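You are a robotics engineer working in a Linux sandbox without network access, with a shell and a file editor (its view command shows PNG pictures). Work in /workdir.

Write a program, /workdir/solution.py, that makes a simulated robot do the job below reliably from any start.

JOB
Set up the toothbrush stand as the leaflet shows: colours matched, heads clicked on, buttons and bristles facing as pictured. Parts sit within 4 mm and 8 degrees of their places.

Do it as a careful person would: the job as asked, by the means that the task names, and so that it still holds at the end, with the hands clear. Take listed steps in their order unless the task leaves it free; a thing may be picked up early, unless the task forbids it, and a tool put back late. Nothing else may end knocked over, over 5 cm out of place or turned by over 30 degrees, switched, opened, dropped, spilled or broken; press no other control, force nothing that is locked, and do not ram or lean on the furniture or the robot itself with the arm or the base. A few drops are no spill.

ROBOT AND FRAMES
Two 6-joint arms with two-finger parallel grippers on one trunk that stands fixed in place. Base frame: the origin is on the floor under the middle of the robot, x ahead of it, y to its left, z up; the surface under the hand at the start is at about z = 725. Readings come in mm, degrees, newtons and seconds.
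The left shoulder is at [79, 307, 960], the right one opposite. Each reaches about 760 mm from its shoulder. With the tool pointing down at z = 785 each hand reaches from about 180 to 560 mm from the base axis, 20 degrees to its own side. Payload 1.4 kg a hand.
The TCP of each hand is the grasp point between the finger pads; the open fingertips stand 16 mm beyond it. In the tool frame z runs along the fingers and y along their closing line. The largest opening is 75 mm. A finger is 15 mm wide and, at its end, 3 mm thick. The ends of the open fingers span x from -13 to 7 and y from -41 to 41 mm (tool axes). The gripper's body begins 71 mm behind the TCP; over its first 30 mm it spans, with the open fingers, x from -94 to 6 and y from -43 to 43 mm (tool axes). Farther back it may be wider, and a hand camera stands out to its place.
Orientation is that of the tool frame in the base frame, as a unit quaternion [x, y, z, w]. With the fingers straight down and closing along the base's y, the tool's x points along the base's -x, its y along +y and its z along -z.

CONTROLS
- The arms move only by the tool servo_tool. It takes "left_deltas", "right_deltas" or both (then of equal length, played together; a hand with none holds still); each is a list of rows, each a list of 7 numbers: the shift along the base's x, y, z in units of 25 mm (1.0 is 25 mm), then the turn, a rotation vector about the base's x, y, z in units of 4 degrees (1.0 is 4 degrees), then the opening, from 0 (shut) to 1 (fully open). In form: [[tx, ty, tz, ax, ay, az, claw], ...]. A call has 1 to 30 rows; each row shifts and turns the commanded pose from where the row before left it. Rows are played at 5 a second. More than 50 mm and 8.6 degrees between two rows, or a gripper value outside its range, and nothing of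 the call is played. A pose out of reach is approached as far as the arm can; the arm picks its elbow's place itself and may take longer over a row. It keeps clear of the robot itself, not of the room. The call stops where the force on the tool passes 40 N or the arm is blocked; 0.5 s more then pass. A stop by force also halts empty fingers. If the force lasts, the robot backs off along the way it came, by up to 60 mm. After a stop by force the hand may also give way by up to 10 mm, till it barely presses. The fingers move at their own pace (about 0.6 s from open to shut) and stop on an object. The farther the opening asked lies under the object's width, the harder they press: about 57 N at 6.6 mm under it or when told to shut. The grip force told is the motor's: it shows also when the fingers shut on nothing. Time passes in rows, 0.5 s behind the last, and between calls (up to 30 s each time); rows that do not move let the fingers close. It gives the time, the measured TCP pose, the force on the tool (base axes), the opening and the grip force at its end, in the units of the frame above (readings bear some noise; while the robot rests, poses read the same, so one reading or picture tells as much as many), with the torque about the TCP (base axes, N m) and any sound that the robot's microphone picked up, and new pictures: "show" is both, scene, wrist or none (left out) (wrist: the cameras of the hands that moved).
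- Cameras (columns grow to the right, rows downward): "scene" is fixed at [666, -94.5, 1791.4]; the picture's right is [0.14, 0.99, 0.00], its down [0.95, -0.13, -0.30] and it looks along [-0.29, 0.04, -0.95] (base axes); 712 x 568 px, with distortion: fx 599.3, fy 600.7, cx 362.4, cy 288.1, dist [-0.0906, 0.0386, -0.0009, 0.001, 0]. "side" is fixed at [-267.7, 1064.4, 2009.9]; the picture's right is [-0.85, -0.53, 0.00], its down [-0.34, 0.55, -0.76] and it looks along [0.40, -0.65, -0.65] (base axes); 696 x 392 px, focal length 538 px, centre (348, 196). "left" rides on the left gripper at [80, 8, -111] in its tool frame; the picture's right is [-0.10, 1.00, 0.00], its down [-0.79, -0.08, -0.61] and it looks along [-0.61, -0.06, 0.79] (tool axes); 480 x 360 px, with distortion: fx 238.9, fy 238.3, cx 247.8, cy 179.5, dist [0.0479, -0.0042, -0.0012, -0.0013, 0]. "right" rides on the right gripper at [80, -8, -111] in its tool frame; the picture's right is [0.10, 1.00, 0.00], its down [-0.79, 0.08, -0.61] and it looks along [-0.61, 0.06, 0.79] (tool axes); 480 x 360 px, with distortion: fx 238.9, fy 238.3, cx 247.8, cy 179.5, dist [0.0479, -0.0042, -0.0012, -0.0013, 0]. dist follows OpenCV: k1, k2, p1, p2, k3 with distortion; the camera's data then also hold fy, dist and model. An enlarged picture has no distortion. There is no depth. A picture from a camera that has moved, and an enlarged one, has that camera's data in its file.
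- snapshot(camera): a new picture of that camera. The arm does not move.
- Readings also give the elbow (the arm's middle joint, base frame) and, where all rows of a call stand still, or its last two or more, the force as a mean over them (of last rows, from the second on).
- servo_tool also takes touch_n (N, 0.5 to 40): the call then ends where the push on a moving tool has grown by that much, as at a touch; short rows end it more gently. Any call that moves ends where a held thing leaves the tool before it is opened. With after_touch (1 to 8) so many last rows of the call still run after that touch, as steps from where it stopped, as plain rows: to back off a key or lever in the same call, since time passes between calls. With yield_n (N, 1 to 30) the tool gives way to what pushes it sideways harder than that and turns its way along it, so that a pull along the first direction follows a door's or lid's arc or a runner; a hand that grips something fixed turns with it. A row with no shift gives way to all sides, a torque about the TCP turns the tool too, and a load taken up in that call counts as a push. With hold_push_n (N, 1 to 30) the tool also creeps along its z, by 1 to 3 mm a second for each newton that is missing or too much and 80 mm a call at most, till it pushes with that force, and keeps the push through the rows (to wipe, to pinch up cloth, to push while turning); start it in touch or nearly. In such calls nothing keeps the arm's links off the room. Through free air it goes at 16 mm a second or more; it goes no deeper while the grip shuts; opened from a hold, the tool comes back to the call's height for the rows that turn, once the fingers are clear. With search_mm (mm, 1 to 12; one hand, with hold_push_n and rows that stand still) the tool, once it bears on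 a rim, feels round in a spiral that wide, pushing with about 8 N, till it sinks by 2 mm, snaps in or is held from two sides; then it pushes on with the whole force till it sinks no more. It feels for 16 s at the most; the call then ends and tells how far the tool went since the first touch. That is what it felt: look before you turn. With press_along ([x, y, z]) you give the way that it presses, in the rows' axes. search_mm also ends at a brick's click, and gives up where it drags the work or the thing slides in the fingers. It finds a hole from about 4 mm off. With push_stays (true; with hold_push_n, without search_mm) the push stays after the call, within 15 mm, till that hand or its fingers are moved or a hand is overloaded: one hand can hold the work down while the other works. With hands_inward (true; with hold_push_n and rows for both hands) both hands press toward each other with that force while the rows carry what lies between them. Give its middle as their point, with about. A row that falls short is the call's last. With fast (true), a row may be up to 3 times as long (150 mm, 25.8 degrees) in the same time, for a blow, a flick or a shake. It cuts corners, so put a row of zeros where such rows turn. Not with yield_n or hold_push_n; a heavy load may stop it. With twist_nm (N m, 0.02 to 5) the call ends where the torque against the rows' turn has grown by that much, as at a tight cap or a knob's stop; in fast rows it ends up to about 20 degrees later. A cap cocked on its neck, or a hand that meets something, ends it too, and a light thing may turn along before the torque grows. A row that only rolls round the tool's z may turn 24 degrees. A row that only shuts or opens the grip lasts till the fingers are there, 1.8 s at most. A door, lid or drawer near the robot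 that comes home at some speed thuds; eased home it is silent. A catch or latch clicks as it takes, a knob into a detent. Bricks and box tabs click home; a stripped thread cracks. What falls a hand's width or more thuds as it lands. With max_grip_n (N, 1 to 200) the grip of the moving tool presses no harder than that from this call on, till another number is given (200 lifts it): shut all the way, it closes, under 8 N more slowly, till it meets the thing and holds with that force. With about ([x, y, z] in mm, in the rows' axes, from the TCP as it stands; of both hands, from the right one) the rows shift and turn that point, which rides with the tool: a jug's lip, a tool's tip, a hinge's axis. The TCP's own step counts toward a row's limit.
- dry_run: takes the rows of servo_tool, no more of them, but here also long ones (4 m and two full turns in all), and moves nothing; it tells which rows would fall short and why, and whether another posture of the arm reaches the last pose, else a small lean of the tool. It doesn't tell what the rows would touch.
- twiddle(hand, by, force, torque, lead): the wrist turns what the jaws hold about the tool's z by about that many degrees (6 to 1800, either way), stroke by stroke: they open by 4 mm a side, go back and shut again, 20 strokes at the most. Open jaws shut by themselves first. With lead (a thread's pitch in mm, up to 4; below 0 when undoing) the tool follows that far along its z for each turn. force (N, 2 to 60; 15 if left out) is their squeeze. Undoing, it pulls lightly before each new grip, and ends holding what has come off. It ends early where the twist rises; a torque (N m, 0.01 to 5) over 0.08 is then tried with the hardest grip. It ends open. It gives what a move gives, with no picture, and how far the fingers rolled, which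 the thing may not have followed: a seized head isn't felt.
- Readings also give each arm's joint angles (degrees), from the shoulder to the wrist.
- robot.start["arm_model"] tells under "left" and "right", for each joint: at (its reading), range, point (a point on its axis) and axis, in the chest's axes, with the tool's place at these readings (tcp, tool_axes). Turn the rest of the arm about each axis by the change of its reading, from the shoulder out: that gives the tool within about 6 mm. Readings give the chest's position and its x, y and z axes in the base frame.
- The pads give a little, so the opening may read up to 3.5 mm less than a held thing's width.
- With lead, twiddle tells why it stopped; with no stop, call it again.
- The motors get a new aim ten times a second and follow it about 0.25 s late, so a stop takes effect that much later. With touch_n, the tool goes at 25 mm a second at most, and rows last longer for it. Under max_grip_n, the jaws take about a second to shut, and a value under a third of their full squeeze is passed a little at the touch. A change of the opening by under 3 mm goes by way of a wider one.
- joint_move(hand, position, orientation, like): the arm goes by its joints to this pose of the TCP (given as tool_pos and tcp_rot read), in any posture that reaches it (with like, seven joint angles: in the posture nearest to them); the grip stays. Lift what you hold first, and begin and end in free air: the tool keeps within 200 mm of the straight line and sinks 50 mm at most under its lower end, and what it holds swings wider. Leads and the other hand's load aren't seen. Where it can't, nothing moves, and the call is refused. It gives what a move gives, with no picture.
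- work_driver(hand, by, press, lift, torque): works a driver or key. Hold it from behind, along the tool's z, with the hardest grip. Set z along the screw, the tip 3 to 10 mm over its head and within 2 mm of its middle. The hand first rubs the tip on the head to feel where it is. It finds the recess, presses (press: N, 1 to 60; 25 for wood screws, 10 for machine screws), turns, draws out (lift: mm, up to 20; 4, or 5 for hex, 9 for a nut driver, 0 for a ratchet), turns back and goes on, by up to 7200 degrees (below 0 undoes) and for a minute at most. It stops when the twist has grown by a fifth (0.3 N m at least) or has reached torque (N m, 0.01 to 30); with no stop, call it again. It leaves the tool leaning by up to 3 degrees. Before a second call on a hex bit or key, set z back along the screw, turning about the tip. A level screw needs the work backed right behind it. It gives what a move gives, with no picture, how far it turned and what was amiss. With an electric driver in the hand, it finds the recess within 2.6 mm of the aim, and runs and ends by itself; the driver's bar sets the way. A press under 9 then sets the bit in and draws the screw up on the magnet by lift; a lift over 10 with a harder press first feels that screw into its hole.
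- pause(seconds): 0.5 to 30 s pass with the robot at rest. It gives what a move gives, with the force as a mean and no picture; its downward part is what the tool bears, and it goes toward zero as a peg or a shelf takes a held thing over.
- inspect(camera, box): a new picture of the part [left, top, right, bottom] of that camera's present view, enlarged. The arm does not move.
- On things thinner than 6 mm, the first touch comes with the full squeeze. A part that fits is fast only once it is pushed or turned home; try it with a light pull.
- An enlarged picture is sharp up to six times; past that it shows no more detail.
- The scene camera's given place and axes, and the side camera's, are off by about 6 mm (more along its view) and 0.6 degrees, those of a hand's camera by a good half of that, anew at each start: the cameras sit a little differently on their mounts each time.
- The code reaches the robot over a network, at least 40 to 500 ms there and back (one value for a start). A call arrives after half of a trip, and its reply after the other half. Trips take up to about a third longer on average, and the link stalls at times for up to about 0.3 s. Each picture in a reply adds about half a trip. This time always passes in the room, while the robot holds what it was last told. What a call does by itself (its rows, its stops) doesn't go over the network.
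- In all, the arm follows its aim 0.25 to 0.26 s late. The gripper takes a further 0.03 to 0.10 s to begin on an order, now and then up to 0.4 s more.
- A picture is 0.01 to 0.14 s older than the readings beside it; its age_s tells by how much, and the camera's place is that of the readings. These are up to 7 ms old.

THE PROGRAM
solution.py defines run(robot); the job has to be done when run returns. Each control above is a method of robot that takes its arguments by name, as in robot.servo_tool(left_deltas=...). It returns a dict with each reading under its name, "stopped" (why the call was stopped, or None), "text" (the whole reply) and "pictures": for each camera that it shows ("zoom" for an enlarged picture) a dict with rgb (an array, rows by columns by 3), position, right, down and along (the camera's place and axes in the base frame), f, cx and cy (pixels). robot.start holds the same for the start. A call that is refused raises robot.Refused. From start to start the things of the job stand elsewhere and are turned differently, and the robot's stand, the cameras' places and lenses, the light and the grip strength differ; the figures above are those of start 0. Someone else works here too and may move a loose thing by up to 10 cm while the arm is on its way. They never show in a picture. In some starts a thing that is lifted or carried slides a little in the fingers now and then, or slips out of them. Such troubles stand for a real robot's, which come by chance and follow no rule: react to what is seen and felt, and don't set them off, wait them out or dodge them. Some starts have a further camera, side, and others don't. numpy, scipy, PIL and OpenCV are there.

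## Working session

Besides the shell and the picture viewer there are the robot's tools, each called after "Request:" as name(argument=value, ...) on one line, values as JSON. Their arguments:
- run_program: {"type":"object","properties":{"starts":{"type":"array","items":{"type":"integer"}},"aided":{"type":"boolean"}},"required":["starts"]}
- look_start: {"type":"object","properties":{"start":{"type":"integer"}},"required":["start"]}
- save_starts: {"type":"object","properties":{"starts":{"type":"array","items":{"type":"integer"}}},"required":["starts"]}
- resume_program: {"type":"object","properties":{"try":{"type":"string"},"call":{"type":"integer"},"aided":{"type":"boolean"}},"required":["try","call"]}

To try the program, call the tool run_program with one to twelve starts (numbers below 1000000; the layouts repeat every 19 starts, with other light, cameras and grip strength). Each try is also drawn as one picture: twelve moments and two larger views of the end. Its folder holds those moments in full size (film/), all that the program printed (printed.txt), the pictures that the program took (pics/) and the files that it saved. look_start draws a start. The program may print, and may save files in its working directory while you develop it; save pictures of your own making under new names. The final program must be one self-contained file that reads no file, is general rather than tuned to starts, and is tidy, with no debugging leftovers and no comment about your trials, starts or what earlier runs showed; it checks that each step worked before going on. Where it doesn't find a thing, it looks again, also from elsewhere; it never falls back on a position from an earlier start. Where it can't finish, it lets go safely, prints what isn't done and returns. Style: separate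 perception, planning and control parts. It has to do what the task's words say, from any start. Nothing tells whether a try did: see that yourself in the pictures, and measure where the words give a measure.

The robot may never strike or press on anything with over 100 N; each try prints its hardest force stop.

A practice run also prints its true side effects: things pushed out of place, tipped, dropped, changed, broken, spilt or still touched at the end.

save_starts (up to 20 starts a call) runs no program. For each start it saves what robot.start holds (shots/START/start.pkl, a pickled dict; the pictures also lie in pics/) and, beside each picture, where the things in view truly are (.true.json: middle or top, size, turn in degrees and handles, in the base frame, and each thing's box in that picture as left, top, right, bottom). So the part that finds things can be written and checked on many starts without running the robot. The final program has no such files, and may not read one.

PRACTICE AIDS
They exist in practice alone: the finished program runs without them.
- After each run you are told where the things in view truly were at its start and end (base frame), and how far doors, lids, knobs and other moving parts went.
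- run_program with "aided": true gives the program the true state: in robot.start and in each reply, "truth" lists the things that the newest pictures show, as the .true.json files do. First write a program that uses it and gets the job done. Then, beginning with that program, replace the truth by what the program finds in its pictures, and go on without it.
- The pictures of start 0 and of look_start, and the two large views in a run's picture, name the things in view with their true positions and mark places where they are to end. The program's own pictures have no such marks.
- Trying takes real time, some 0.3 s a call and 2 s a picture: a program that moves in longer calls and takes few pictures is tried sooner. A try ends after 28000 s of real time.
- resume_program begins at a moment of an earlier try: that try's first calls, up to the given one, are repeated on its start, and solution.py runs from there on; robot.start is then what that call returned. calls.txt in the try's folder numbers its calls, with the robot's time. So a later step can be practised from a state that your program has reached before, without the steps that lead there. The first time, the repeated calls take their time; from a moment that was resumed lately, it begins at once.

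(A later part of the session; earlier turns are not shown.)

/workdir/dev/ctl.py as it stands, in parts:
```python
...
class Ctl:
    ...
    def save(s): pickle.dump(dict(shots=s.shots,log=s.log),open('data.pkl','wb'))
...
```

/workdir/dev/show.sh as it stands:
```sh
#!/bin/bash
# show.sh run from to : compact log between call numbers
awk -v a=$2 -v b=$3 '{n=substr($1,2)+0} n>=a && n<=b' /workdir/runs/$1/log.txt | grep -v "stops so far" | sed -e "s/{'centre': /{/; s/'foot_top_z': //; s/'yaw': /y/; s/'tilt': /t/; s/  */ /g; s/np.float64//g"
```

```bash
cd /workdir; cat > dev/brief.sh <<'EOF'
#!/bin/bash
/workdir/dev/show.sh $1 ${2:-0} ${3:-9999} | grep -E "TROUBLE|DROP|FOUND|OVER|LOOK AT|PLAN|  set |LAY|TWIST|SLID|slid|PUT|!!|END|INSP|Trace|RESULT|DRAW|drawn" | grep -v "'heard: snap'" | cut -c1-${4:-210}
EOF
chmod +x dev/brief.sh; dev/brief.sh 017_start101
```

```text
[0 0s] DROPS {'purple handle': 0.13959828589438794, 'purple ring': 0.07023886882891828, 'third head': 0.2001447536042621, 'dispenser': 0.09509149904212}
[12 16s] SLIDES job 17.9 [461. -67. -88.] [(array([ 452., -143., -85.]), (11.6), [])] 6s
[12 16s] SLIDE right hd140 t10 at[-7. -0. 40.] [ 452. -143. -85.]
[34 79s] slid to [ 459. -127. -82.] {[464.0, -132.0, 755.0], y-82.0, t0, [725.0, 785.0]}
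[34 79s] PLAN green handle 0.1 left hd-55 t20 at[314. 153. 839.] 2s 
[66 136s] PUT green handle rel [ 0.4 -0.1 -0.6] rot [ 0.1 0.1 -0.4] sd [0.2 0.3 0.5] 0.9 {[448.0, -15.0, 811.0], y-83.0, t0, [737.0, 885.0]}
[67 136s] PLAN orange handle 0.4 left hd-74 t20 at[390. 260. 840.] 1s 
[100 193s] PUT orange handle rel [ 0.2 -0.3 -0.2] rot [-0.1 0.4 -0. ] sd [0.3 0.3 0.5] 4.8 {[455.0, -70.0, 811.0], y-84.0, t0, [737.0, 885.0]}
[104 202s] LOOK AT orange handle [-0.05 -0.91 0.4 ] [450. -64. 811.] lean0 y-84 sd 0.8 {[455.0, -70.0, 811.0], y-84.0, t0, [737.0, 885.0]}
[104 202s] PLAN purple handle 0.4 right hd35 t30 at[351. 207. 839.] 2s 
[124 249s] DROPPED purple handle at [350. 207. 787.]
[124 249s] TROUBLE in approach : injected drop of purple handle
[129 264s] LOOK AT purple handle [-0.06 -0.39 0.92] [349. 205. 805.] lean0 y-95 sd 10.8 {[356.0, 197.0, 805.0], y-95.0, t0, [731.0, 879.0]}
[129 264s] FOUND purple handle [349. 205. 805.] lean0 y-95 {[356.0, 197.0, 805.0], y-95.0, t0, [731.0, 879.0]}
[129 264s] PLAN purple handle 0.2 right hd45 t30 at[349. 205. 839.] 2s 
[159 312s] PUT purple handle rel [ 0. -0.3 0.2] rot [-0.4 -0.4 -0.5] sd [0.3 0.2 0.4] 8.9 {[462.0, -124.0, 811.0], y-83.0, t0, [737.0, 885.0]}
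[163 325s] LOOK AT purple handle [ 0.07 -0.97 0.24] [ 457. -118. 812.] lean0 y-84 sd 0.8 {[462.0, -124.0, 811.0], y-83.0, t0, [737.0, 885.0]}
[163 325s] PLAN green ring 1.3 right hd2 t20 at[ 394. -268. 743.] 1s 
[198 376s] PUT green ring rel [-0. -0.4 -0.1] rot [-0. -0. 0.8] sd [0.3 0.2 0.4] 4.9 {[448.0, -16.0, 863.0], y-80.0, t0, [859.0, 867.0]}
[199 376s] PLAN orange ring 1.4 right hd82 t20 at[370. -48. 743.] 1s 
[243 442s] PUT orange ring rel [-0.1 0. 0.1] rot [-0. -0. 0.1] sd [0.2 0.3 0.4] 4.5 {[456.0, -70.0, 863.0], y-101.0, t0, [859.0, 867.0]}
[244 442s] PLAN purple ring 1.5 right hd-70 t10 at[ 222. -360. 751.] 1s 
[260 477s] DROPPED purple ring at [ 220. -358. 786.]
[260 477s] TROUBLE in approach : injected drop of purple ring
[265 486s] OVER purple ring [ 224. -362. 737.] lean0 y-0 {[230.0, -367.0, 737.0], y145.0, t0, [733.0, 741.0]}
[266 494s] !! ["right hand out of reach, approached as far as the arm can: row 20 (row 20: the arm would meet the robot's body; short by 6.0 mm and 1.0 degrees)"]
[268 494s] LOOK AT purple ring [-0.37 0.1 0.92] [ 224. -362. 737.] lean0 y0 sd 4.3 {[230.0, -367.0, 737.0], y145.0, t0, [733.0, 741.0]}
[268 494s] FOUND purple ring [ 224. -362. 737.] lean0 y0 {[230.0, -367.0, 737.0], y145.0, t0, [733.0, 741.0]}
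[268 494s] PLAN purple ring 1.5 right hd-80 t10 at[ 224. -362. 752.] 1s 
[269 498s] !! ["right hand out of reach, approached as far as the arm can: row 2 (row 2: the arm would meet the robot's body; short by 7.0 mm and 5.0 degrees)"]
[271 500s] !! ["right hand out of reach, approached as far as the arm can: row 1 (row 1: the arm would meet the robot's body; short by 7.0 mm and 7.0 degrees)"]
[273 500s] TROUBLE in align : the work has shifted
[275 503s] PLAN purple ring 1.5 right hd-80 t10 at[ 224. -362. 751.] 1s 
[313 563s] PUT purple ring rel [-0.4 0.2 -0.1] rot [ 0. -0.1 -1. ] sd [0.2 0.3 0.5] 4.4 {[462.0, -125.0, 863.0], y-118.0, t0, [859.0, 867.0]}
[314 563s] PLAN first head 0.9 right hd-22 t20 at[ 307. -289. 757.] 1s 
[365 648s] PUT first head rel [ 0.1 -0.1 -0.3] rot [0. 0. 0.1] sd [0.2 0.3 0.4] 6.5 {[445.0, -16.0, 903.0], y-76.0, t0, [867.0, 938.0]}
[369 660s] LOOK AT first head [ 0.07 -0.55 0.83] [442. -10. 902.] lean0 y-77 sd 2.3 {[445.0, -16.0, 903.0], y-76.0, t0, [867.0, 938.0]}
[369 660s] TWIST first head 0.4 right by -5.4 hd13 t20 at[441. -10. 891.] {[445.0, -16.0, 903.0], y-76.0, t0, [867.0, 938.0]}
[386 687s] PUT first head rel [-0.1 -0.1 -0.4] rot [0. 0. 0.] sd [0.2 0.3 0.5] 4.7 {[444.0, -15.0, 903.0], y-82.0, t1, [867.0, 938.0]}
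[390 698s] LOOK AT first head [ 0.32 -0.5 0.8 ] [441. -9. 902.] lean0 y-82 sd 2.4 {[444.0, -15.0, 903.0], y-82.0, t1, [867.0, 938.0]}
[393 707s] LOOK AT first head [-0.19 -0.45 0.88] [441. -9. 902.] lean0 y-83 sd 2.2 {[444.0, -15.0, 903.0], y-82.0, t1, [867.0, 938.0]}
[393 707s] PLAN second head 0.7 right hd-12 t9 at[ 297. -339. 757.] 1s 
[444 785s] PUT second head rel [ 0. -0. -0.3] rot [-0.4 0.3 0.3] sd [0.2 0.3 0.5] 7.5 {[453.0, -71.0, 903.0], y-82.0, t1, [867.0, 939.0]}
[448 795s] LOOK AT second head [ 0.12 -0.53 0.84] [449. -65. 903.] lean0 y-80 sd 2.1 {[453.0, -71.0, 903.0], y-82.0, t1, [867.0, 939.0]}
[448 795s] PLAN third head 0.7 right hd-2 t10 at[ 288. -388. 757.] 0s 
[464 827s] DROPPED third head at [ 297. -384. 773.]
[464 827s] TROUBLE in approach : injected drop of third head
[469 835s] OVER third head [ 289. -388. 768.] lean0 y2 unfaced {[293.0, -390.0, 768.0], y-139.0, t0, [733.0, 804.0]}
[469 835s] FOUND third head [ 289. -388. 768.] lean0 y2 unfaced {[293.0, -390.0, 768.0], y-139.0, t0, [733.0, 804.0]}
[472 844s] LOOK AT third head [ 0.97 -0.01 0.26] [ 289. -387. 768.] lean0 y-146 sd 18.2 {[293.0, -390.0, 768.0], y-139.0, t0, [733.0, 804.0]}
[472 844s] PLAN third head 0.7 right hd-56 t20 at[ 288. -386. 757.] 1s 
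[515 909s] PUT third head rel [-0. -0.1 -0. ] rot [0.1 0. 0.2] sd [0.2 0.3 0.4] 4.8 {[459.0, -125.0, 903.0], y-90.0, t0, [867.0, 938.0]}
[519 921s] LOOK AT third head [-0.12 -0.48 0.87] [ 456. -118. 903.] lean0 y-83 sd 2.8 {[459.0, -125.0, 903.0], y-90.0, t0, [867.0, 938.0]}
[522 928s] LOOK AT third head [-0.12 -0.53 0.84] [ 456. -118. 902.] lean0 y-83 sd 2.3 {[459.0, -125.0, 903.0], y-90.0, t0, [867.0, 938.0]}
[522 928s] PLAN dispenser 1.1 right hd51 t50 at[494. 231. 801.] 2s 
[539 966s] DROPPED dispenser at [489. 226. 765.]
[539 966s] TROUBLE in approach : injected drop of dispenser
[544 979s] LOOK AT dispenser [-0.36 0.82 0.46] [460. 151. 737.] lean91 y-22 sd 2.7 {[466.0, 144.0, 738.0], y159.0, t91, [717.0, 758.0]}
[544 979s] FOUND dispenser [460. 151. 737.] lean91 y-22 {[466.0, 144.0, 738.0], y159.0, t91, [717.0, 758.0]}
[544 979s] PLAN dispenser inf left hd68 t1 at[463. 158. 741.] 0s [460. 151. 737.] lean91 y-22
[545 979s] PLAN dispenser inf left hd68 t1 at[463. 158. 741.] 0s [460. 151. 737.] lean91 y-22
[546 979s] PLAN dispenser inf left hd68 t1 at[463. 159. 741.] 0s [460. 151. 737.] lean91 y-22
[547 979s] PLAN dispenser inf left hd68 t1 at[463. 159. 741.] 0s [460. 151. 737.] lean91 y-22
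[548 979s] PLAN beaker 0.0 right hd-11 t20 at[ 510. -413. 774.] 1s 
[592 1047s] PUT beaker rel [-0.4 -0.6 0. ] rot [ 0.1 -0.7 -0.7] sd [0.3 0.2 0.3] 3.2 {[479.0, -244.0, 775.0], y-90.0, t0, [737.0, 813.0]}
[599 1070s] INSPECT ['dispenser']
[603 1084s] LOOK AT green handle [ 0.15 -0.89 0.42] [441. -8. 811.] lean0 y-88 sd 0.8 {[447.0, -15.0, 811.0], y-88.0, t0, [737.0, 885.0]}
[603 1084s] TWIST green handle 1.5 left by 5.1 hd-48 t60 at[441. -8. 842.] {[447.0, -15.0, 811.0], y-88.0, t0, [737.0, 885.0]}
[626 1127s] PUT green handle rel [-0.1 -0. 1.3] rot [-0. 0. 1.1] sd [0.3 0.3 0.2] 1.0 {[448.0, -15.0, 811.0], y-83.0, t0, [737.0, 885.0]}
[632 1156s] LOOK AT orange handle [ 0.02 -0.92 0.4 ] [449. -63. 811.] lean0 y-84 sd 0.8 {[455.0, -70.0, 811.0], y-84.0, t0, [737.0, 885.0]}
[635 1167s] LOOK AT first head [ 0.22 -0.41 0.88] [441. -8. 902.] lean0 y-78 sd 2.2 {[445.0, -16.0, 903.0], y-78.0, t0, [867.0, 938.0]}
[635 1167s] TWIST first head 0.3 right by -4.2 hd12 t20 at[440. -8. 892.] {[445.0, -16.0, 903.0], y-78.0, t0, [867.0, 938.0]}
[656 1206s] PUT first head rel [-0. 0.1 0.3] rot [-0. 0. 0.1] sd [0.2 0.3 0.4] 4.7 {[445.0, -16.0, 903.0], y-82.0, t0, [867.0, 938.0]}
[660 1217s] LOOK AT first head [ 0.21 -0.51 0.83] [442. -8. 902.] lean0 y-80 sd 2.3 {[445.0, -16.0, 903.0], y-82.0, t0, [867.0, 938.0]}
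[663 1224s] LOOK AT second head [-0.12 -0.51 0.85] [449. -63. 903.] lean0 y-82 sd 2.1 {[453.0, -70.0, 903.0], y-82.0, t0, [867.0, 938.0]}
[666 1230s] LOOK AT third head [-0.11 -0.52 0.84] [ 456. -117. 903.] lean1 y-84 sd 2.6 {[460.0, -124.0, 903.0], y-90.0, t0, [867.0, 938.0]}
[669 1234s] LOOK AT third head [ 0.11 -0.51 0.85] [ 456. -117. 903.] lean1 y-85 sd 2.0 {[460.0, -124.0, 903.0], y-90.0, t0, [867.0, 938.0]}
[671 1245s] END cpu 395
```

```bash
cd /workdir; dev/brief.sh 017_start105 | grep -v "PUT\|PLAN [a-z ]* [0-9]" | head -50; echo; dev/brief.sh 017_start106 | grep -v "PUT.*ring\|PLAN [a-z ]*ring [0-9]" | head -80
```

```text
[0 0s] DROPS {'orange handle': 0.688390424923231, 'green ring': 0.8651479618617416, 'third head': 0.7792404009571419, 'beaker': 0.0304903611791445}
[12 19s] SLIDES job 9.4 [396. -43. -23.] [] 0s
[51 108s] LOOK AT green handle [-0.08 -0.83 0.55] [287. 1. 811.] lean0 y-20 sd 0.8 {[297.0, -4.0, 811.0], y-19.0, t0, [737.0, 885.0]}
[69 150s] !! ['heard: thud']
[69 150s] DROPPED orange handle at [369. 124. 893.]
[69 150s] TROUBLE in approach : injected drop of orange handle
[74 159s] LOOK AT orange handle [ 0.84 -0.32 -0.44] [440. 99. 735.] lean91 y-130 sd 9.8 {[448.0, 95.0, 736.0], y-129.0, t92, [715.0, 758.0]}
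[74 159s] FOUND orange handle [440. 99. 735.] lean91 y-130 {[448.0, 95.0, 736.0], y-129.0, t92, [715.0, 758.0]}
[74 159s] PLAN orange handle inf left hd138 t1 at[429. 108. 740.] 0s [440. 99. 735.] lean91 y-130
[75 159s] PLAN orange handle inf left hd138 t2 at[430. 108. 740.] 0s [440. 99. 735.] lean92 y-130
[76 159s] PLAN orange handle inf left hd138 t2 at[430. 108. 740.] 0s [440. 99. 736.] lean92 y-130
[77 159s] PLAN orange handle inf left hd138 t2 at[430. 108. 740.] 0s [440. 99. 736.] lean92 y-130
[116 238s] LOOK AT purple handle [-0.08 -0.96 0.25] [390. -41. 811.] lean0 y-19 sd 0.9 {[399.0, -46.0, 811.0], y-19.0, t0, [737.0, 885.0]}
[135 279s] !! ['heard: thud']
[135 279s] DROPPED green ring at [ 385. -108. 887.]
[135 279s] TROUBLE in approach : injected drop of green ring
[140 288s] LOOK AT green ring [-0.47 0.07 0.88] [ 414. -152. 729.] lean0 y-0 sd 4.5 {[424.0, -156.0, 729.0], y94.0, t0, [725.0, 733.0]}
[140 288s] FOUND green ring [ 414. -152. 729.] lean0 y-0 {[424.0, -156.0, 729.0], y94.0, t0, [725.0, 733.0]}
[275 551s] LOOK AT first head [-0.02 -0.74 0.67] [288. 1. 902.] lean0 y-20 sd 1.6 {[296.0, -7.0, 903.0], y-21.0, t0, [867.0, 938.0]}
[292 583s] !! ['heard: thud']
[292 583s] DROPPED third head at [ 426. -185. 882.]
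[292 583s] TROUBLE in approach : injected drop of third head
[302 603s] OVER third head [ 415. -244. 732.] lean93 y-27 unfaced {[435.0, -226.0, 760.0], y-58.0, t0, [725.0, 796.0]}
[302 603s] LOOK AT third head None [ 415. -244. 732.] lean93 y-27 unfaced sd 3.0 {[435.0, -226.0, 760.0], y-58.0, t0, [725.0, 796.0]}
[302 603s] LOOK AT third head None [ 415. -244. 732.] lean93 y-27 LOST unfaced sd 3.0 {[435.0, -226.0, 760.0], y-58.0, t0, [725.0, 796.0]}
[314 630s] FOUND third head [ 415. -244. 732.] lean93 y-27 unfaced {[435.0, -226.0, 760.0], y-58.0, t0, [725.0, 796.0]}
[320 648s] TROUBLE in grasp : the third head is not where it was
[325 663s] LOOK AT third head [-0.2 0.31 -0.93] [ 414. -245. 730.] lean93 y-27 unfaced sd 3.2 {[435.0, -226.0, 760.0], y-58.0, t0, [725.0, 796.0]}
[329 683s] OVER third head [ 414. -245. 730.] lean93 y-27 unfaced {[435.0, -226.0, 760.0], y-58.0, t0, [725.0, 796.0]}
[329 683s] FOUND third head [ 414. -245. 730.] lean93 y-27 unfaced {[435.0, -226.0, 760.0], y-58.0, t0, [725.0, 796.0]}
[329 683s] PLAN third head inf left hd63 t3 at[ 424. -226. 742.] 0s [ 414. -245. 730.] lean93 y-27 unfaced
[330 683s] PLAN third head inf left hd63 t3 at[ 424. -226. 742.] 0s [ 414. -245. 730.] lean93 y-27 unfaced
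[331 683s] PLAN third head inf left hd63 t3 at[ 424. -226. 742.] 0s [ 414. -245. 730.] lean93 y-27 unfaced
[332 683s] PLAN third head inf left hd63 t3 at[ 424. -226. 742.] 0s [ 414. -245. 730.] lean93 y-27 unfaced
[394 800s] DROPPED beaker at [ 515. -347. 771.]
[394 800s] TROUBLE in approach : injected drop of beaker
[399 806s] LOOK AT beaker [-0.47 0.88 0.11] [ 509. -356. 751.] lean88 y-18 sd 2.9 {[523.0, -349.0, 763.0], y-91.0, t0, [725.0, 801.0]}
[401 814s] OVER beaker [ 509. -356. 751.] lean87 y-18 {[523.0, -349.0, 763.0], y-91.0, t0, [725.0, 801.0]}
[401 814s] FOUND beaker [ 509. -356. 751.] lean87 y-18 {[523.0, -349.0, 763.0], y-91.0, t0, [725.0, 801.0]}
[407 829s] TROUBLE in grasp : the beaker is not where it was
[411 837s] LOOK AT beaker [-0.39 0.89 0.22] [ 509. -356. 751.] lean88 y-18 sd 2.7 {[523.0, -349.0, 763.0], y-91.0, t0, [725.0, 801.0]}
[413 844s] OVER beaker [ 509. -356. 751.] lean88 y-18 {[523.0, -349.0, 763.0], y-91.0, t0, [725.0, 801.0]}
[413 844s] FOUND beaker [ 509. -356. 751.] lean88 y-18 {[523.0, -349.0, 763.0], y-91.0, t0, [725.0, 801.0]}
[419 860s] TROUBLE in grasp : the beaker is not where it was
[423 866s] LOOK AT beaker [-0.47 0.09 0.88] [ 513. -345. 763.] lean0 y-5 sd 1.8 {[523.0, -349.0, 763.0], y-91.0, t0, [725.0, 801.0]}
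[423 866s] FOUND beaker [ 513. -345. 763.] lean0 y-5 {[523.0, -349.0, 763.0], y-91.0, t0, [725.0, 801.0]}
[469 953s] INSPECT ['orange handle', 'orange ring', 'second head', 'third head']
[473 965s] LOOK AT green handle [-0.04 -0.93 0.38] [287. 2. 811.] lean0 y-19 sd 0.8 {[297.0, -4.0, 811.0], y-19.0, t0, [737.0, 885.0]}
[476 972s] LOOK AT first head [ 0.04 -0.97 0.22] [287. 2. 902.] lean0 y-20 sd 1.7 {[296.0, -7.0, 903.0], y-21.0, t0, [867.0, 938.0]}
[478 981s] END cpu 272

[0 0s] DROPS {'green handle': 0.5168624904662859, 'orange ring': 0.3817104195479385, 'third head': 0.9241115177511572, 'dispenser': 0.17208172427871382}
[12 18s] SLIDES job 44.9 [529. 84. 7.] [(array([473., 86., -2.]), (12.9), [])] 7s
[12 18s] SLIDE left hd-30 t10 at[-8. 0. 40.] [473. 86. -2.]
[36 83s] slid to [488. 87. 1.] {[489.0, 83.0, 755.0], y0.0, t0, [725.0, 785.0]}
[36 83s] PLAN green handle 0.2 left hd-62 t10 at[385. 231. 840.] 3s 
[53 113s] DROPPED green handle at [378. 220. 770.]
[53 113s] TROUBLE in approach : injected drop of green handle
[70 138s] PUT green handle rel [-0.1 0.5 0.7] rot [-0.4 0.5 -0.3] sd [0.3 0.2 0.6] 11.9 {[372.0, 83.0, 811.0], y-12.0, t0, [737.0, 885.0]}
[75 152s] LOOK AT green handle [ 0.16 -0.93 0.33] [370. 85. 812.] lean0 y-11 sd 0.9 {[372.0, 83.0, 811.0], y-12.0, t0, [737.0, 885.0]}
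[75 152s] TWIST green handle 0.0 right by 11.8 hd39 t20 at[370. 85. 846.] {[372.0, 83.0, 811.0], y-12.0, t0, [737.0, 885.0]}
[95 188s] PUT green handle rel [ 0.6 -0.5 -0.2] rot [-0.5 0.4 -0.4] sd [0.2 0.3 0.5] 4.2 {[372.0, 82.0, 811.0], y0.0, t0, [737.0, 885.0]}
[99 201s] LOOK AT green handle [-0.06 -0.92 0.39] [370. 84. 811.] lean0 y0 sd 0.9 {[372.0, 82.0, 811.0], y0.0, t0, [737.0, 885.0]}
[99 201s] PLAN orange handle 0.4 left hd-59 t10 at[357. 358. 840.] 1s 
[135 273s] PUT orange handle rel [-0.1 0.4 0.3] rot [-0.1 0.7 0.1] sd [0.3 0.2 0.6] 8.3 {[427.0, 83.0, 811.0], y1.0, t0, [737.0, 885.0]}
[140 287s] LOOK AT orange handle [-0.08 -0.94 0.34] [425. 86. 811.] lean0 y1 sd 1.0 {[427.0, 83.0, 811.0], y1.0, t0, [737.0, 885.0]}
[140 287s] PLAN purple handle 0.3 left hd-54 t10 at[370. 295. 840.] 1s 
[173 345s] PUT purple handle rel [-0.3 0.4 0.2] rot [-0.1 0.3 -0.3] sd [0.3 0.2 0.6] 7.0 {[481.0, 83.0, 811.0], y-3.0, t0, [737.0, 885.0]}
[178 359s] LOOK AT purple handle [ 0.01 -0.95 0.31] [479. 86. 811.] lean0 y-2 sd 0.9 {[481.0, 83.0, 811.0], y-3.0, t0, [737.0, 885.0]}
[183 368s] TROUBLE in align : the work has shifted
[188 378s] LOOK AT green ring [-0.45 -0.2 0.87] [ 355. -161. 729.] lean0 y-0 sd 4.4 {[356.0, -161.0, 729.0], y63.0, t0, [725.0, 733.0]}
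[188 378s] FOUND green ring [ 355. -161. 729.] lean0 y-0 {[356.0, -161.0, 729.0], y63.0, t0, [725.0, 733.0]}
[256 485s] DROPPED orange ring at [ 653. -231. 807.]
[256 485s] TROUBLE in approach : injected drop of orange ring
[261 492s] LOOK AT orange ring [-0.55 0.8 0.26] [ 663. -302. 730.] lean90 y0 sd 3.0 {[663.0, -303.0, 729.0], y16.0, t0, [725.0, 733.0]}
[261 492s] FOUND orange ring [ 663. -302. 730.] lean90 y0 {[663.0, -303.0, 729.0], y16.0, t0, [725.0, 733.0]}
[261 492s] PLAN orange ring inf left hd90 t0 at[ 663. -306. 745.] 0s [ 663. -302. 730.] lean90 y0
[261 492s] DRAW 1.2 right [[-0.0, 0.91, 0.41, 657.05], [1.0, 0.0, 0.0, -299.5], [-0.0, 0.41, -0.91, 750.09]]
[278 521s] drawn to [ 661. -301. 729.] lean0 y0 {[659.0, -303.0, 729.0], y16.0, t0, [725.0, 733.0]}
[282 529s] LOOK AT orange ring [-0.57 -0.13 0.81] [ 660. -301. 729.] lean0 y0 sd 4.5 {[659.0, -303.0, 729.0], y16.0, t0, [725.0, 733.0]}
[282 529s] FOUND orange ring [ 660. -301. 729.] lean0 y0 {[659.0, -303.0, 729.0], y16.0, t0, [725.0, 733.0]}
[383 678s] PLAN first head 0.8 right hd-1 t20 at[ 541. -151. 758.] 0s 
[431 763s] PUT first head rel [-0. -0.1 -0.1] rot [ 0.2 -0. 0.3] sd [0.2 0.3 0.4] 4.9 {[372.0, 80.0, 903.0], y9.0, t0, [867.0, 938.0]}
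[435 774s] LOOK AT first head [-0.02 -0.89 0.45] [370. 83. 903.] lean0 y1 sd 2.9 {[372.0, 80.0, 903.0], y9.0, t0, [867.0, 938.0]}
[438 784s] LOOK AT first head [ 0.01 -0.89 0.46] [370. 83. 903.] lean0 y1 sd 2.3 {[372.0, 80.0, 903.0], y9.0, t0, [867.0, 938.0]}
[438 784s] PLAN second head 1.0 right hd8 t28 at[ 548. -201. 757.] 0s 
[482 871s] PUT second head rel [ 0.1 -0.1 -0.3] rot [-0.3 -0.1 0.3] sd [0.2 0.3 0.4] 2.0 {[426.0, 80.0, 903.0], y0.0, t1, [867.0, 938.0]}
[483 871s] PLAN third head 1.4 right hd-1 t40 at[ 554. -250. 757.] 0s 
[499 913s] !! ['heard: thud']
[499 913s] DROPPED third head at [530. -7. 876.]
[499 913s] TROUBLE in approach : injected drop of third head
[505 925s] OVER third head [545. -43. 760.] lean0 y-3 unfaced {[545.0, -48.0, 760.0], y-29.0, t0, [725.0, 796.0]}
[509 938s] LOOK AT third head [-0.38 -0.4 0.83] [545. -43. 760.] lean0 y-19 LOST sd 20.5 {[545.0, -48.0, 760.0], y-29.0, t0, [725.0, 796.0]}
[512 945s] LOOK AT third head [-0.78 0.07 -0.62] [574. -45. 733.] lean86 y41 sd 20.2 {[545.0, -48.0, 760.0], y-29.0, t0, [725.0, 796.0]}
[515 954s] LOOK AT third head [-0.45 0.23 0.86] [546. -43. 760.] lean0 y-1 unfaced sd 5.3 {[545.0, -48.0, 760.0], y-29.0, t0, [725.0, 796.0]}
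[515 954s] FOUND third head [546. -43. 760.] lean0 y-1 unfaced {[545.0, -48.0, 760.0], y-29.0, t0, [725.0, 796.0]}
[519 967s] LOOK AT third head [-0.96 -0.08 0.27] [546. -43. 760.] lean0 y-1 unfaced sd 5.3 {[545.0, -48.0, 760.0], y-29.0, t0, [725.0, 796.0]}
[523 982s] LOOK AT third head [0.9 0.38 0.21] [546. -43. 760.] lean0 y-111 sd 20.7 {[545.0, -48.0, 760.0], y-29.0, t0, [725.0, 796.0]}
[523 982s] PLAN third head 8.5 right hd-1 t20 at[545. -43. 749.] 5s 
[539 1012s] TROUBLE in grasp : the third head is not where it was
[540 1012s] PLAN third head 8.7 right hd-1 t20 at[545. -43. 749.] 6s 
[571 1068s] PUT third head rel [-1.1 0.7 0. ] rot [-0. 0. 0.] sd [1. 1. 0.2] 12.3 {[376.0, -48.0, 760.0], y22.0, t0, [725.0, 796.0]}
[572 1068s] PLAN third head 1.3 left hd-141 t20 at[375. -43. 749.] 1s 
[589 1108s] TROUBLE in grasp : the fingers did not close well on the third head
[590 1108s] PLAN third head 1.2 left hd-140 t20 at[375. -43. 749.] 1s 
[591 1108s] TROUBLE in approach : the third head is not where it was
[596 1127s] LOOK AT third head [-0.55 -0.47 0.69] [375. -44. 760.] lean0 y-50 LOST sd 11.5 {[308.0, -46.0, 727.0], y-69.0, t95, [712.0, 743.0]}
[615 1140s] OVER third head [375. -44. 760.] lean0 y-50 LOST {[308.0, -46.0, 727.0], y-69.0, t95, [712.0, 743.0]}
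[619 1169s] LOOK AT third head [ 0.67 -0.27 0.69] [375. -44. 760.] lean0 y-50 LOST sd 11.5 {[308.0, -46.0, 727.0], y-69.0, t95, [712.0, 743.0]}
[637 1208s] LOOK AT third head [-0.32 0.53 0.79] [374. -44. 760.] lean0 y-50 LOST sd 11.5 {[308.0, -46.0, 727.0], y-69.0, t95, [712.0, 743.0]}
[640 1216s] LOOK AT third head [-0.59 0.05 0.81] [374. -44. 760.] lean0 y-50 LOST sd 11.5 {[308.0, -46.0, 727.0], y-69.0, t95, [712.0, 743.0]}
[640 1216s] TROUBLE in find : the third head is not to be found
[660 1235s] OVER third head [375. -44. 760.] lean0 y-50 LOST {[308.0, -46.0, 727.0], y-69.0, t95, [712.0, 743.0]}
[664 1261s] LOOK AT third head [-0.23 -0.69 0.69] [375. -44. 760.] lean0 y-50 LOST sd 11.5 {[308.0, -46.0, 727.0], y-69.0, t95, [712.0, 743.0]}
[682 1297s] LOOK AT third head [-0.47 0.54 0.7 ] [375. -44. 760.] lean0 y-50 LOST sd 11.5 {[308.0, -46.0, 727.0], y-69.0, t95, [712.0, 743.0]}
[685 1307s] LOOK AT third head [-0.69 -0.14 0.71] [375. -44. 760.] lean0 y-50 LOST sd 11.5 {[308.0, -46.0, 727.0], y-69.0, t95, [712.0, 743.0]}
[685 1307s] TROUBLE in find : the third head is not to be found
[686 1307s] PLAN dispenser 0.0 left hd-0 t20 at[487. 300. 824.] 2s 
[699 1339s] DROPPED dispenser at [485. 301. 750.]
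[699 1339s] TROUBLE in approach : injected drop of dispenser
[704 1346s] LOOK AT dispenser [0.21 0.85 0.48] [421. 322. 743.] lean86 y-98 sd 2.6 {[425.0, 319.0, 743.0], y-89.0, t86, [721.0, 764.0]}
[704 1346s] FOUND dispenser [421. 322. 743.] lean86 y-98 {[425.0, 319.0, 743.0], y-89.0, t86, [721.0, 764.0]}
[704 1346s] PLAN dispenser 3.2 left hd-8 t46 at[420. 322. 745.] 0s [421. 322. 743.] lean86 y-98
[731 1397s] PUT dispenser rel [ 0.1 -0.1 0.6] rot [ 0.6 0.2 -0.6] sd [0.4 0.4 0.7] 4.2 {[537.0, 82.0, 795.0], y59.0, t0, [737.0, 853.0]}
[732 1397s] PLAN beaker 0.1 left hd-37 t30 at[481. -68. 800.] 2s 
[768 1468s] PUT beaker rel [-0.5 -0.1 0.2] rot [-0.4 -0.8 0.4] sd [0.3 0.3 0.4] 3.3 {[600.0, 83.0, 775.0], y-178.0, t0, [737.0, 813.0]}
[775 1490s] INSPECT ['third head']
[779 1502s] LOOK AT first head [ 0.05 -0.94 0.35] [370. 83. 903.] lean0 y0 sd 2.5 {[372.0, 80.0, 903.0], y9.0, t0, [867.0, 938.0]}
[782 1508s] LOOK AT first head [-0. -0.93 0.36] [370. 83. 903.] lean0 y1 sd 2.0 {[372.0, 80.0, 903.0], y9.0, t0, [867.0, 938.0]}
[785 1518s] LOOK AT second head [ 0.01 -0.93 0.37] [425. 84. 903.] lean0 y2 sd 1.8 {[426.0, 80.0, 903.0], y0.0, t1, [867.0, 938.0]}
[787 1530s] END cpu 472
```

```bash
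cd /workdir; dev/brief.sh 017_start104 0 760 200| grep -v "PUT.*ring\|PLAN [a-z ]*ring [0-9]" | head -90
```

```text
[0 0s] DROPS {'orange handle': 0.23081209439417816, 'orange ring': 0.3163191892206789, 'first head': 0.6374168128425686, 'beaker': 0.08263456284768955}
[12 18s] SLIDES job 44.2 [ 696. 43. -101.] [(array([683., -98., -62.]), (37.5), []), (array([537., -21., -42.]), (15.0), ['beaker'])] 20s
[12 18s] SLIDE right hd110 t60 at[50. -7. 36.] [683. -98. -62.]
[21 66s] TROUBLE in grasp : the stand is not where it was
[22 66s] SLIDES job 44.3 [ 696. 43. -101.] [(array([689., -74., -62.]), (36.1), []), (array([525., -35., -48.]), (13.6), ['beaker', 'green ring'])] 60s
[22 66s] SLIDE right hd110 t60 at[50. -7. 36.] [689. -74. -62.]
[40 119s] slid to [686. -66. -61.] {[689.0, -61.0, 755.0], y-61.0, t0, [725.0, 785.0]}
[40 119s] PLAN beaker 3.4 left hd-29 t20 at[490. 22. 800.] 4s 
[56 150s] DROPPED beaker at [486. 27. 753.]
[56 150s] TROUBLE in approach : injected drop of beaker
[63 173s] OVER beaker [536. 10. 751.] lean92 y72 {[539.0, 9.0, 752.0], y66.0, t92, [713.0, 790.0]}
[67 186s] LOOK AT beaker [-0.29 0.84 -0.46] [536. 9. 752.] lean92 y72 sd 2.1 {[539.0, 9.0, 752.0], y66.0, t92, [713.0, 790.0]}
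[67 186s] FOUND beaker [536. 9. 752.] lean92 y72 {[539.0, 9.0, 752.0], y66.0, t92, [713.0, 790.0]}
[67 186s] SLIDES job 50.2 [687. -62. -61.] [(array([557., -39., -32.]), (31.7), ['beaker'])] 6s
[67 186s] PLAN beaker inf None 0s [536. 9. 752.] lean92 y72
[68 186s] SLIDES job 50.2 [687. -62. -61.] [(array([567., -68., -62.]), (32.3), ['beaker'])] 7s
[68 186s] PLAN beaker inf None 0s [536. 9. 752.] lean92 y72
[69 186s] SLIDES job 50.2 [687. -62. -61.] [(array([556., -39., -32.]), (31.7), ['beaker'])] 7s
[69 186s] PLAN beaker inf None 0s [536. 8. 752.] lean92 y72
[70 186s] SLIDES job 50.2 [687. -62. -61.] [(array([556., -39., -32.]), (31.7), ['beaker'])] 6s
[70 186s] PLAN beaker inf None 0s [536. 8. 752.] lean92 y72
[71 186s] PLAN green handle 0.6 left hd-41 t40 at[556. 160. 841.] 1s 
[113 317s] PUT green handle rel [-0.2 0.1 0.2] rot [-0.1 0.6 -0.4] sd [0.4 0.2 0.4] 5.9 {[632.0, 43.0, 811.0], y-62.0, t0, [737.0, 885.0]}
[117 324s] LOOK AT green handle [-0.14 -0.9 0.4 ] [630. 40. 812.] lean0 y-62 sd 0.8 {[632.0, 43.0, 811.0], y-62.0, t0, [737.0, 885.0]}
[117 324s] PLAN orange handle 1.8 right hd38 t70 at[493. 273. 834.] 1s 
[133 368s] DROPPED orange handle at [501. 282. 874.]
[133 368s] TROUBLE in approach : injected drop of orange handle
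[139 384s] OVER orange handle [488. 273. 804.] lean0 y-57 {[493.0, 272.0, 805.0], y-61.0, t0, [731.0, 879.0]}
[142 392s] LOOK AT orange handle [-0.22 -0.42 0.88] [489. 270. 806.] lean0 y-58 sd 10.5 {[493.0, 272.0, 805.0], y-61.0, t0, [731.0, 879.0]}
[142 392s] FOUND orange handle [489. 270. 806.] lean0 y-58 {[493.0, 272.0, 805.0], y-61.0, t0, [731.0, 879.0]}
[142 392s] PLAN orange handle 1.8 right hd42 t70 at[489. 270. 835.] 1s 
[181 459s] PUT orange handle rel [0.3 0.2 0.9] rot [-0.2 -0.1 0.1] sd [0.2 0.4 0.3] 0.8 {[659.0, -6.0, 811.0], y-61.0, t0, [737.0, 885.0]}
[182 459s] PLAN purple handle 1.2 right hd32 t60 at[520. 211. 837.] 1s 
[213 507s] PUT purple handle rel [0.6 0.2 0.5] rot [0.1 0.1 0. ] sd [0.2 0.4 0.3] 0.8 {[686.0, -54.0, 811.0], y-61.0, t0, [737.0, 885.0]}
[285 621s] DROPPED orange ring at [ 668. -296. 806.]
[285 621s] TROUBLE in approach : injected drop of orange ring
[290 629s] LOOK AT orange ring [-0.12 -0.15 0.98] [ 666. -318. 729.] lean0 y0 sd 5.0 {[670.0, -312.0, 729.0], y-106.0, t0, [725.0, 733.0]}
[290 629s] FOUND orange ring [ 666. -318. 729.] lean0 y0 {[670.0, -312.0, 729.0], y-106.0, t0, [725.0, 733.0]}
[397 772s] PLAN first head 2.0 right hd-19 t50 at[ 511. -200. 756.] 0s 
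[412 808s] DROPPED first head at [ 578. -122. 806.]
[412 808s] TROUBLE in approach : injected drop of first head
[418 820s] OVER first head [ 547. -127. 732.] lean88 y-8 {[558.0, -153.0, 760.0], y-83.0, t0, [725.0, 796.0]}
[422 832s] LOOK AT first head [ 0.85 -0.51 -0.14] [ 547. -127. 732.] lean88 y-8 LOST sd 20.2 {[558.0, -153.0, 760.0], y-83.0, t0, [725.0, 796.0]}
[425 839s] LOOK AT first head [-0.56 -0.36 0.75] [ 556. -156. 760.] lean0 y-55 sd 20.8 {[558.0, -153.0, 760.0], y-83.0, t0, [725.0, 796.0]}
[428 848s] LOOK AT first head [ 0.37 -0.19 0.91] [ 555. -156. 761.] lean0 y-56 LOST sd 16.8 {[558.0, -153.0, 760.0], y-83.0, t0, [725.0, 796.0]}
[445 885s] LOOK AT first head [-0. 0.72 -0.7 ] [ 584. -151. 733.] lean87 y99 unfaced sd 3.0 {[558.0, -153.0, 760.0], y-83.0, t0, [725.0, 796.0]}
[449 895s] LOOK AT first head [-0.21 0.98 -0.01] [ 584. -151. 733.] lean87 y99 LOST unfaced sd 3.0 {[558.0, -153.0, 760.0], y-83.0, t0, [725.0, 796.0]}
[452 904s] LOOK AT first head [ 0.36 -0.55 0.76] [ 556. -155. 760.] lean0 y-93 sd 20.6 {[558.0, -153.0, 760.0], y-83.0, t0, [725.0, 796.0]}
[455 910s] LOOK AT first head [ 0.25 -0.42 0.87] [ 556. -156. 760.] lean0 y-95 LOST sd 4.1 {[558.0, -153.0, 760.0], y-83.0, t0, [725.0, 796.0]}
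[455 910s] TROUBLE in find : the first head is not to be found
[460 922s] OVER first head [ 546. -127. 732.] lean87 y-3 {[558.0, -153.0, 760.0], y-83.0, t0, [725.0, 796.0]}
[464 935s] LOOK AT first head [-0.48 -0.01 0.88] [ 556. -156. 760.] lean0 y-0 unfaced sd 5.4 {[558.0, -153.0, 760.0], y-83.0, t0, [725.0, 796.0]}
[464 935s] FOUND first head [ 556. -156. 760.] lean0 y-0 unfaced {[558.0, -153.0, 760.0], y-83.0, t0, [725.0, 796.0]}
[467 943s] LOOK AT first head [-0.93 -0.27 0.26] [ 556. -156. 760.] lean0 y0 unfaced sd 5.3 {[558.0, -153.0, 760.0], y-83.0, t0, [725.0, 796.0]}
[471 956s] LOOK AT first head [-0.16 0.96 0.24] [ 556. -156. 760.] lean0 y-0 unfaced sd 5.3 {[558.0, -153.0, 760.0], y-83.0, t0, [725.0, 796.0]}
[475 970s] LOOK AT first head [0.9 0.32 0.29] [ 556. -156. 760.] lean0 y-104 sd 18.4 {[558.0, -153.0, 760.0], y-83.0, t0, [725.0, 796.0]}
[475 970s] PLAN first head 1.9 right hd-14 t50 at[ 549. -154. 747.] 0s 
[515 1048s] TROUBLE in move : stopped in row 30 (right hand): the arm was blocked; the commanded pose is now the measured one
[545 1102s] !! stopped in row 30 (right hand): the arm was blocked; the commanded pose is now the measured one ['stopped in row 30 (right hand): the arm was blocked; the commanded pose is now the meas
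[545 1102s] TROUBLE in move : stopped in row 30 (right hand): the arm was blocked; the commanded pose is now the measured one
[548 1106s] LOOK AT orange ring None [653. -8. 864.] lean0 y11 LOST sd 3.8 {[659.0, -6.0, 863.0], y-96.0, t0, [859.0, 867.0]}
[548 1106s] LOOK AT orange ring None [653. -8. 864.] lean0 y11 LOST sd 3.8 {[659.0, -6.0, 863.0], y-96.0, t0, [859.0, 867.0]}
[554 1130s] OVER orange ring [654. -8. 864.] lean0 y11 {[659.0, -6.0, 863.0], y-96.0, t0, [859.0, 867.0]}
[554 1130s] FOUND orange ring [654. -8. 864.] lean0 y11 {[659.0, -6.0, 863.0], y-96.0, t0, [859.0, 867.0]}
[557 1143s] TROUBLE in approach : the green handle is not where it was
[563 1155s] LOOK AT green handle [-0.61 -0.4 0.68] [624. 38. 823.] lean2 y-59 LOST sd 1.0 {[659.0, -6.0, 811.0], y-61.0, t0, [737.0, 885.0]}
[566 1163s] LOOK AT green handle [-0.72 -0.19 0.67] [623. 38. 823.] lean2 y-59 LOST sd 1.0 {[659.0, -6.0, 811.0], y-61.0, t0, [737.0, 885.0]}
[587 1185s] OVER green handle [623. 38. 823.] lean2 y-59 LOST {[659.0, -6.0, 811.0], y-61.0, t0, [737.0, 885.0]}
[591 1210s] LOOK AT green handle [-0.66 -0.32 0.68] [623. 38. 823.] lean2 y-59 LOST sd 1.1 {[659.0, -6.0, 811.0], y-61.0, t0, [737.0, 885.0]}
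[609 1248s] LOOK AT green handle [-0.63 -0.39 0.67] [623. 38. 823.] lean2 y-59 LOST sd 1.1 {[659.0, -6.0, 811.0], y-61.0, t0, [737.0, 885.0]}
[612 1253s] LOOK AT green handle [-0.65 -0.36 0.67] [623. 38. 823.] lean2 y-59 LOST sd 1.1 {[659.0, -6.0, 811.0], y-61.0, t0, [737.0, 885.0]}
[612 1253s] TROUBLE in find : the green handle is not to be found
[633 1266s] OVER green handle [623. 38. 823.] lean2 y-59 LOST {[659.0, -6.0, 811.0], y-61.0, t0, [737.0, 885.0]}
[637 1290s] LOOK AT green handle [-0.49 -0.55 0.67] [623. 38. 823.] lean2 y-59 LOST sd 1.1 {[659.0, -6.0, 811.0], y-61.0, t0, [737.0, 885.0]}
[655 1327s] LOOK AT green handle [-0.58 -0.44 0.69] [624. 38. 823.] lean2 y-59 LOST sd 1.1 {[659.0, -6.0, 811.0], y-61.0, t0, [737.0, 885.0]}
[658 1332s] LOOK AT green handle [-0.73 -0.17 0.66] [623. 38. 823.] lean2 y-59 LOST sd 1.1 {[659.0, -6.0, 811.0], y-61.0, t0, [737.0, 885.0]}
[658 1332s] TROUBLE in find : the green handle is not to be found
[663 1345s] !! ['heard: pop']
[665 1345s] TROUBLE in align : the work has shifted
[681 1366s] PUT first head rel [ 0.9 3.3 -0. ] rot [-0. -0. 0.5] sd [2.1 2.5 0.2] 8.7 {[562.0, -401.0, 760.0], y-78.0, t0, [725.0, 796.0]}
[684 1374s] LOOK AT green handle [-0.01 0.86 0.51] [ 335. -453. 739.] lean87 y-78 unfaced sd 3.0 {[382.0, -441.0, 736.0], y-75.0, t92, [715.0, 757.0]}
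[684 1374s] FOUND green handle [ 335. -453. 739.] lean87 y-78 unfaced {[382.0, -441.0, 736.0], y-75.0, t92, [715.0, 757.0]}
[684 1374s] LOOK AT green ring None [ 285. -463. 742.] lean87 y-67 LOST sd 6.3 {[434.0, -429.0, 734.0], y107.0, t90, [721.0, 746.0]}
[684 1374s] LOOK AT green ring None [ 285. -463. 742.] lean87 y-67 LOST sd 6.3 {[434.0, -429.0, 734.0], y107.0, t90, [721.0, 746.0]}
[688 1393s] OVER green ring [ 419. -430. 729.] lean0 y-0 {[434.0, -429.0, 734.0], y107.0, t90, [721.0, 746.0]}
[691 1400s] LOOK AT green ring [-0.14 0.88 0.45] [ 425. -433. 735.] lean90 y-74 sd 2.9 {[434.0, -429.0, 734.0], y107.0, t90, [721.0, 746.0]}
[691 1400s] FOUND green ring [ 425. -433. 735.] lean90 y-74 {[434.0, -429.0, 734.0], y107.0, t90, [721.0, 746.0]}
[691 1400s] PLAN second head 2.0 right hd-13 t50 at[ 491. -246. 756.] 0s 
[723 1462s] TROUBLE in move : stopped in row 30 (right hand): the arm was blocked; the commanded pose is now the measured one
[747 1500s] TROUBLE in align : the work has shifted
```

```bash
cd /workdir; dev/show.sh 017_start104 495 560 | grep -v " see " | cut -c1-220; dev/show.sh 017_start104 13 22 | cut -c1-220
```

```text
[500 1025s] second view ['left'] ['hd-23 t42 at[564. 216. 934.]']
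[501 1027s] move rel [-0.1 -0.4 16.4] rot [-0.6 -0.2 0. ] sd [1.6 2.4 0.9] 11.5 push -0.0 F [1.2, 0.7, -0.1] 
[504 1031s] move rel [-0.4 -1.5 30.2] rot [0.3 0.3 0.2] sd [1.9 0.7 0.7] 12.1 push -0.0 F [-0.9, -0.1, -0.5] 
[507 1033s] move rel [ 0.2 0.9 30.7] rot [ 0.5 -0.1 -0.1] sd [1.8 0.7 0.6] 12.1 push -0.0 F [-0.5, -0.2, -0.9] 
[510 1036s] move rel [ 0.3 0.5 25.4] rot [ 0.1 -0.1 -0.2] sd [1.8 0.7 0.6] 12.1 push -0.0 F [-0.6, -0.3, 0.6] 
[512 1036s] aligned [-0.5 0. -1. ] [-0.1 0.3 0.4] rel [ 0.3 0.5 25.5] rot [ 0.3 -0.1 -0.4] sd [1.3 0.7 0.5] 12.1
[513 1040s] move rel [-0.4 4.8 12.4] rot [ 1.2 -0.1 -0.2] sd [1.9 0.8 0.7] 12.1 push -0.0 F [0.6, 0.6, 1.2] 
[514 1041s] move rel [ 0.1 9.3 10.6] rot [2.6 0. 0.1] sd [1.9 0.9 0.8] 12.1 push -0.0 F [0.0, -0.8, 0.7] 
[515 1048s] !! stopped in row 30 (right hand): the arm was blocked; the commanded pose is now the measured one ['heard: snap', 'stopped in row 30 (right hand): the arm was blocked; the commanded pose is now the measured 
[515 1048s] TROUBLE in move : stopped in row 30 (right hand): the arm was blocked; the commanded pose is now the measured one
[516 1050s] move rel [-0.3 -6.7 10.7] rot [-1.6 -0.2 -0.3] sd [2. 1.1 1. ] 12.1 push -0.0 F [-0.1, -0.7, -1.9] heard: snap
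[516 1050s] Trouble: stopped in row 30 (right hand): the arm was blocked; the commanded pose is now the measured one.
[516 1050s] STATE 516
[518 1051s] set 0.1 ('green handle', 'hd28 t52 at[616. 47. 892.]', 0) 0s
[527 1074s] second view ['left'] ['hd-57 t37 at[540. 165. 931.]']
[528 1076s] move rel [ 0.9 -0.1 29. ] rot [-0. -0. -0.2] sd [1.6 2.2 1.5] 11.4 push -0.0 F [-1.4, 0.4, -1.2] 
[531 1080s] move rel [-1.4 -1.3 19.5] rot [-0.2 -0.3 0.4] sd [1.6 0.7 0.7] 11.2 push -0.0 F [0.0, 0.0, -1.1] 
[534 1083s] move rel [-1.3 1.3 25.3] rot [ 0.1 0.2 -0.1] sd [1.6 0.7 0.6] 11.0 push -0.0 F [-0.2, -1.3, -1.1] 
[537 1086s] move rel [-0.2 1.3 22.7] rot [ 0.1 0.1 -0.1] sd [1.5 0.5 0.5] 10.8 push -0.0 F [0.8, 0.4, -0.7] 
[540 1089s] move rel [ 1.5 -0.1 23.1] rot [0.2 0.1 0. ] sd [1.5 0.5 0.5] 10.7 push -0.0 F [-1.0, 0.0, -1.8] 
[542 1089s] aligned [-1.5 2.8 1.6] [-0.2 0.1 0. ] rel [ 3.1 -0.1 22.9] rot [ 0.1 0.1 -0.1] sd [0.8 0.5 0.5] 10.5
[543 1094s] move rel [-0.5 -1.1 6.4] rot [-0. -0.2 0.1] sd [1.5 0.7 0.7] 10.5 push -0.0 F [-0.5, -0.5, -0.8] 
[544 1095s] move rel [ 0.9 -0. 1.1] rot [ 0.1 -0.2 0. ] sd [1.6 0.7 0.7] 10.5 push -0.0 F [0.4, -0.1, -1.1] 
[545 1102s] !! stopped in row 30 (right hand): the arm was blocked; the commanded pose is now the measured one ['stopped in row 30 (right hand): the arm was blocked; the commanded pose is now the measured one']
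[545 1102s] TROUBLE in move : stopped in row 30 (right hand): the arm was blocked; the commanded pose is now the measured one
[546 1105s] move rel [ 1.9 -4.7 34. ] rot [-0.6 -0.3 -0.2] sd [1.7 1.1 1. ] 10.5 push -0.0 F [0.0, 0.3, -1.5] 
[546 1105s] Trouble: stopped in row 30 (right hand): the arm was blocked; the commanded pose is now the measured one.
[546 1105s] STATE 546
[548 1106s] LOOK AT orange ring None [653. -8. 864.] lean0 y11 LOST sd 3.8 {[659.0, -6.0, 863.0], y-96.0, t0, [859.0, 867.0]}
[548 1106s] LOOK AT orange ring None [653. -8. 864.] lean0 y11 LOST sd 3.8 {[659.0, -6.0, 863.0], y-96.0, t0, [859.0, 867.0]}
[554 1130s] OVER orange ring [654. -8. 864.] lean0 y11 {[659.0, -6.0, 863.0], y-96.0, t0, [859.0, 867.0]}
[554 1130s] FOUND orange ring [654. -8. 864.] lean0 y11 {[659.0, -6.0, 863.0], y-96.0, t0, [859.0, 867.0]}
[554 1130s] set 0.1 ('green handle', 'hd31 t53 at[619. 36. 899.]', 0) 0s
[557 1143s] TROUBLE in approach : the green handle is not where it was
[557 1143s] Trouble: the green handle is not where it was.
[557 1143s] STATE 557
[15 60s] see right stan:312/0.91/8
[17 62s] see right stan:315/0.89/5
[18 62s] see right z stan:119/0.57/8w -
[20 64s] see right z stan:119/0.51/4w MISS
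[20 64s] aligned [ 0.8 -2.3 0.9] [-0.2 -0.2 -0.1] 
[21 66s] TROUBLE in grasp : the stand is not where it was
[21 66s] Trouble: the stand is not where it was.
[21 66s] STATE 21
[22 66s] see scene stan:241/0.73/1 rack:114/0.98/6 disp:71/0.97/0 grhand:28/0.89/0 beak:23/1.00/0 orhand:15/0.73/0 - thhead:39/0.82/1 puhand:13/0.85/0w - fihead:41/0.76/1w sehead:37/0.81/0 orring:19/0.84/0 - hold:18/1.00
[22 66s] SLIDES job 44.3 [ 696. 43. -101.] [(array([689., -74., -62.]), (36.1), []), (array([525., -35., -48.]), (13.6), ['beaker', 'green ring'])] 60s
[22 66s] SLIDE right hd110 t60 at[50. -7. 36.] [689. -74. -62.]
```

```bash
cd /workdir; cat > dev/sheet.py <<'EOF'
import sys,glob
from PIL import Image
fs=[]
for a in sys.argv[1:]:
    if a.startswith('0') and '_start' in a: run=a
    else: fs.append(glob.glob(f'/workdir/runs/{run}/ov/{int(a):04d}_*.jpg')[0])
ims=[Image.open(f) for f in fs]; ims=[i.resize((480,int(i.height*480/i.width))) for i in ims]
n=min(3,len(ims)); H=max(i.height for i in ims); o=Image.new('RGB',(480*n,H*((len(ims)+n-1)//n)))
for k,i in enumerate(ims): o.paste(i,(480*(k%n),H*(k//n)))
o.save('/workdir/tmp/v.png')
EOF
python3 dev/sheet.py 017_start106 435 438 782 017_start101 519 522 666; cat dev/yawtest2.py | head -60
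```

```text
from bench import *
out=[]; rng=np.random.default_rng(0)
for d in frames_(RUNS,True):
    v,back,nodes,others=setup(d)
    for t in nodes:
        if t.kind!='head' or not (tr:=truth(d,t)) or not t.faced: continue
        P=t.pose@turn('z',wrap(tr['yaw']-yaw_of(t.pose))); cam=apply(inverse(P),d['cam'][None,:3,3])[0]-t.solids[-1].centre
        m=Match(v,t.shape,back@P@turn('z',(e0:=rng.choice([-7,7]))),np.diag(spread(1,1,.7,7)**2),others(t))
        if m.count<25 or m.support<.75: continue
        sd=np.sqrt(np.linalg.inv(m.information+np.diag(spread(1,1,.7,7)**-2))[5,5])/DEG
        px=v.project(apply(back@P,t.solids[-1].centre[None]))[0]
        mk=m.outline.owner==3; disc=m.outline.owner==2
        out.append((d['n'],int(d['run'][-2:]),t.par in HANDS,np.arctan2(cam[0],-cam[1])/DEG,np.arcsin(unit(cam)[2])/DEG,v.focal/norm(cam),*(px/v.size),e0+m.twist[5]/DEG,sd,mk.sum(),m.found[mk].sum(),disc.sum(),m.found[disc].sum(),m.support))
a=np.array(out); np.save('/workdir/tmp/yaw2.npy',a)
a=a[(a[:,9]<3)]
for r in a[np.argsort(np.abs(a[:,3]))]: print(' '.join(f'{x:6.1f}' for x in r))
```

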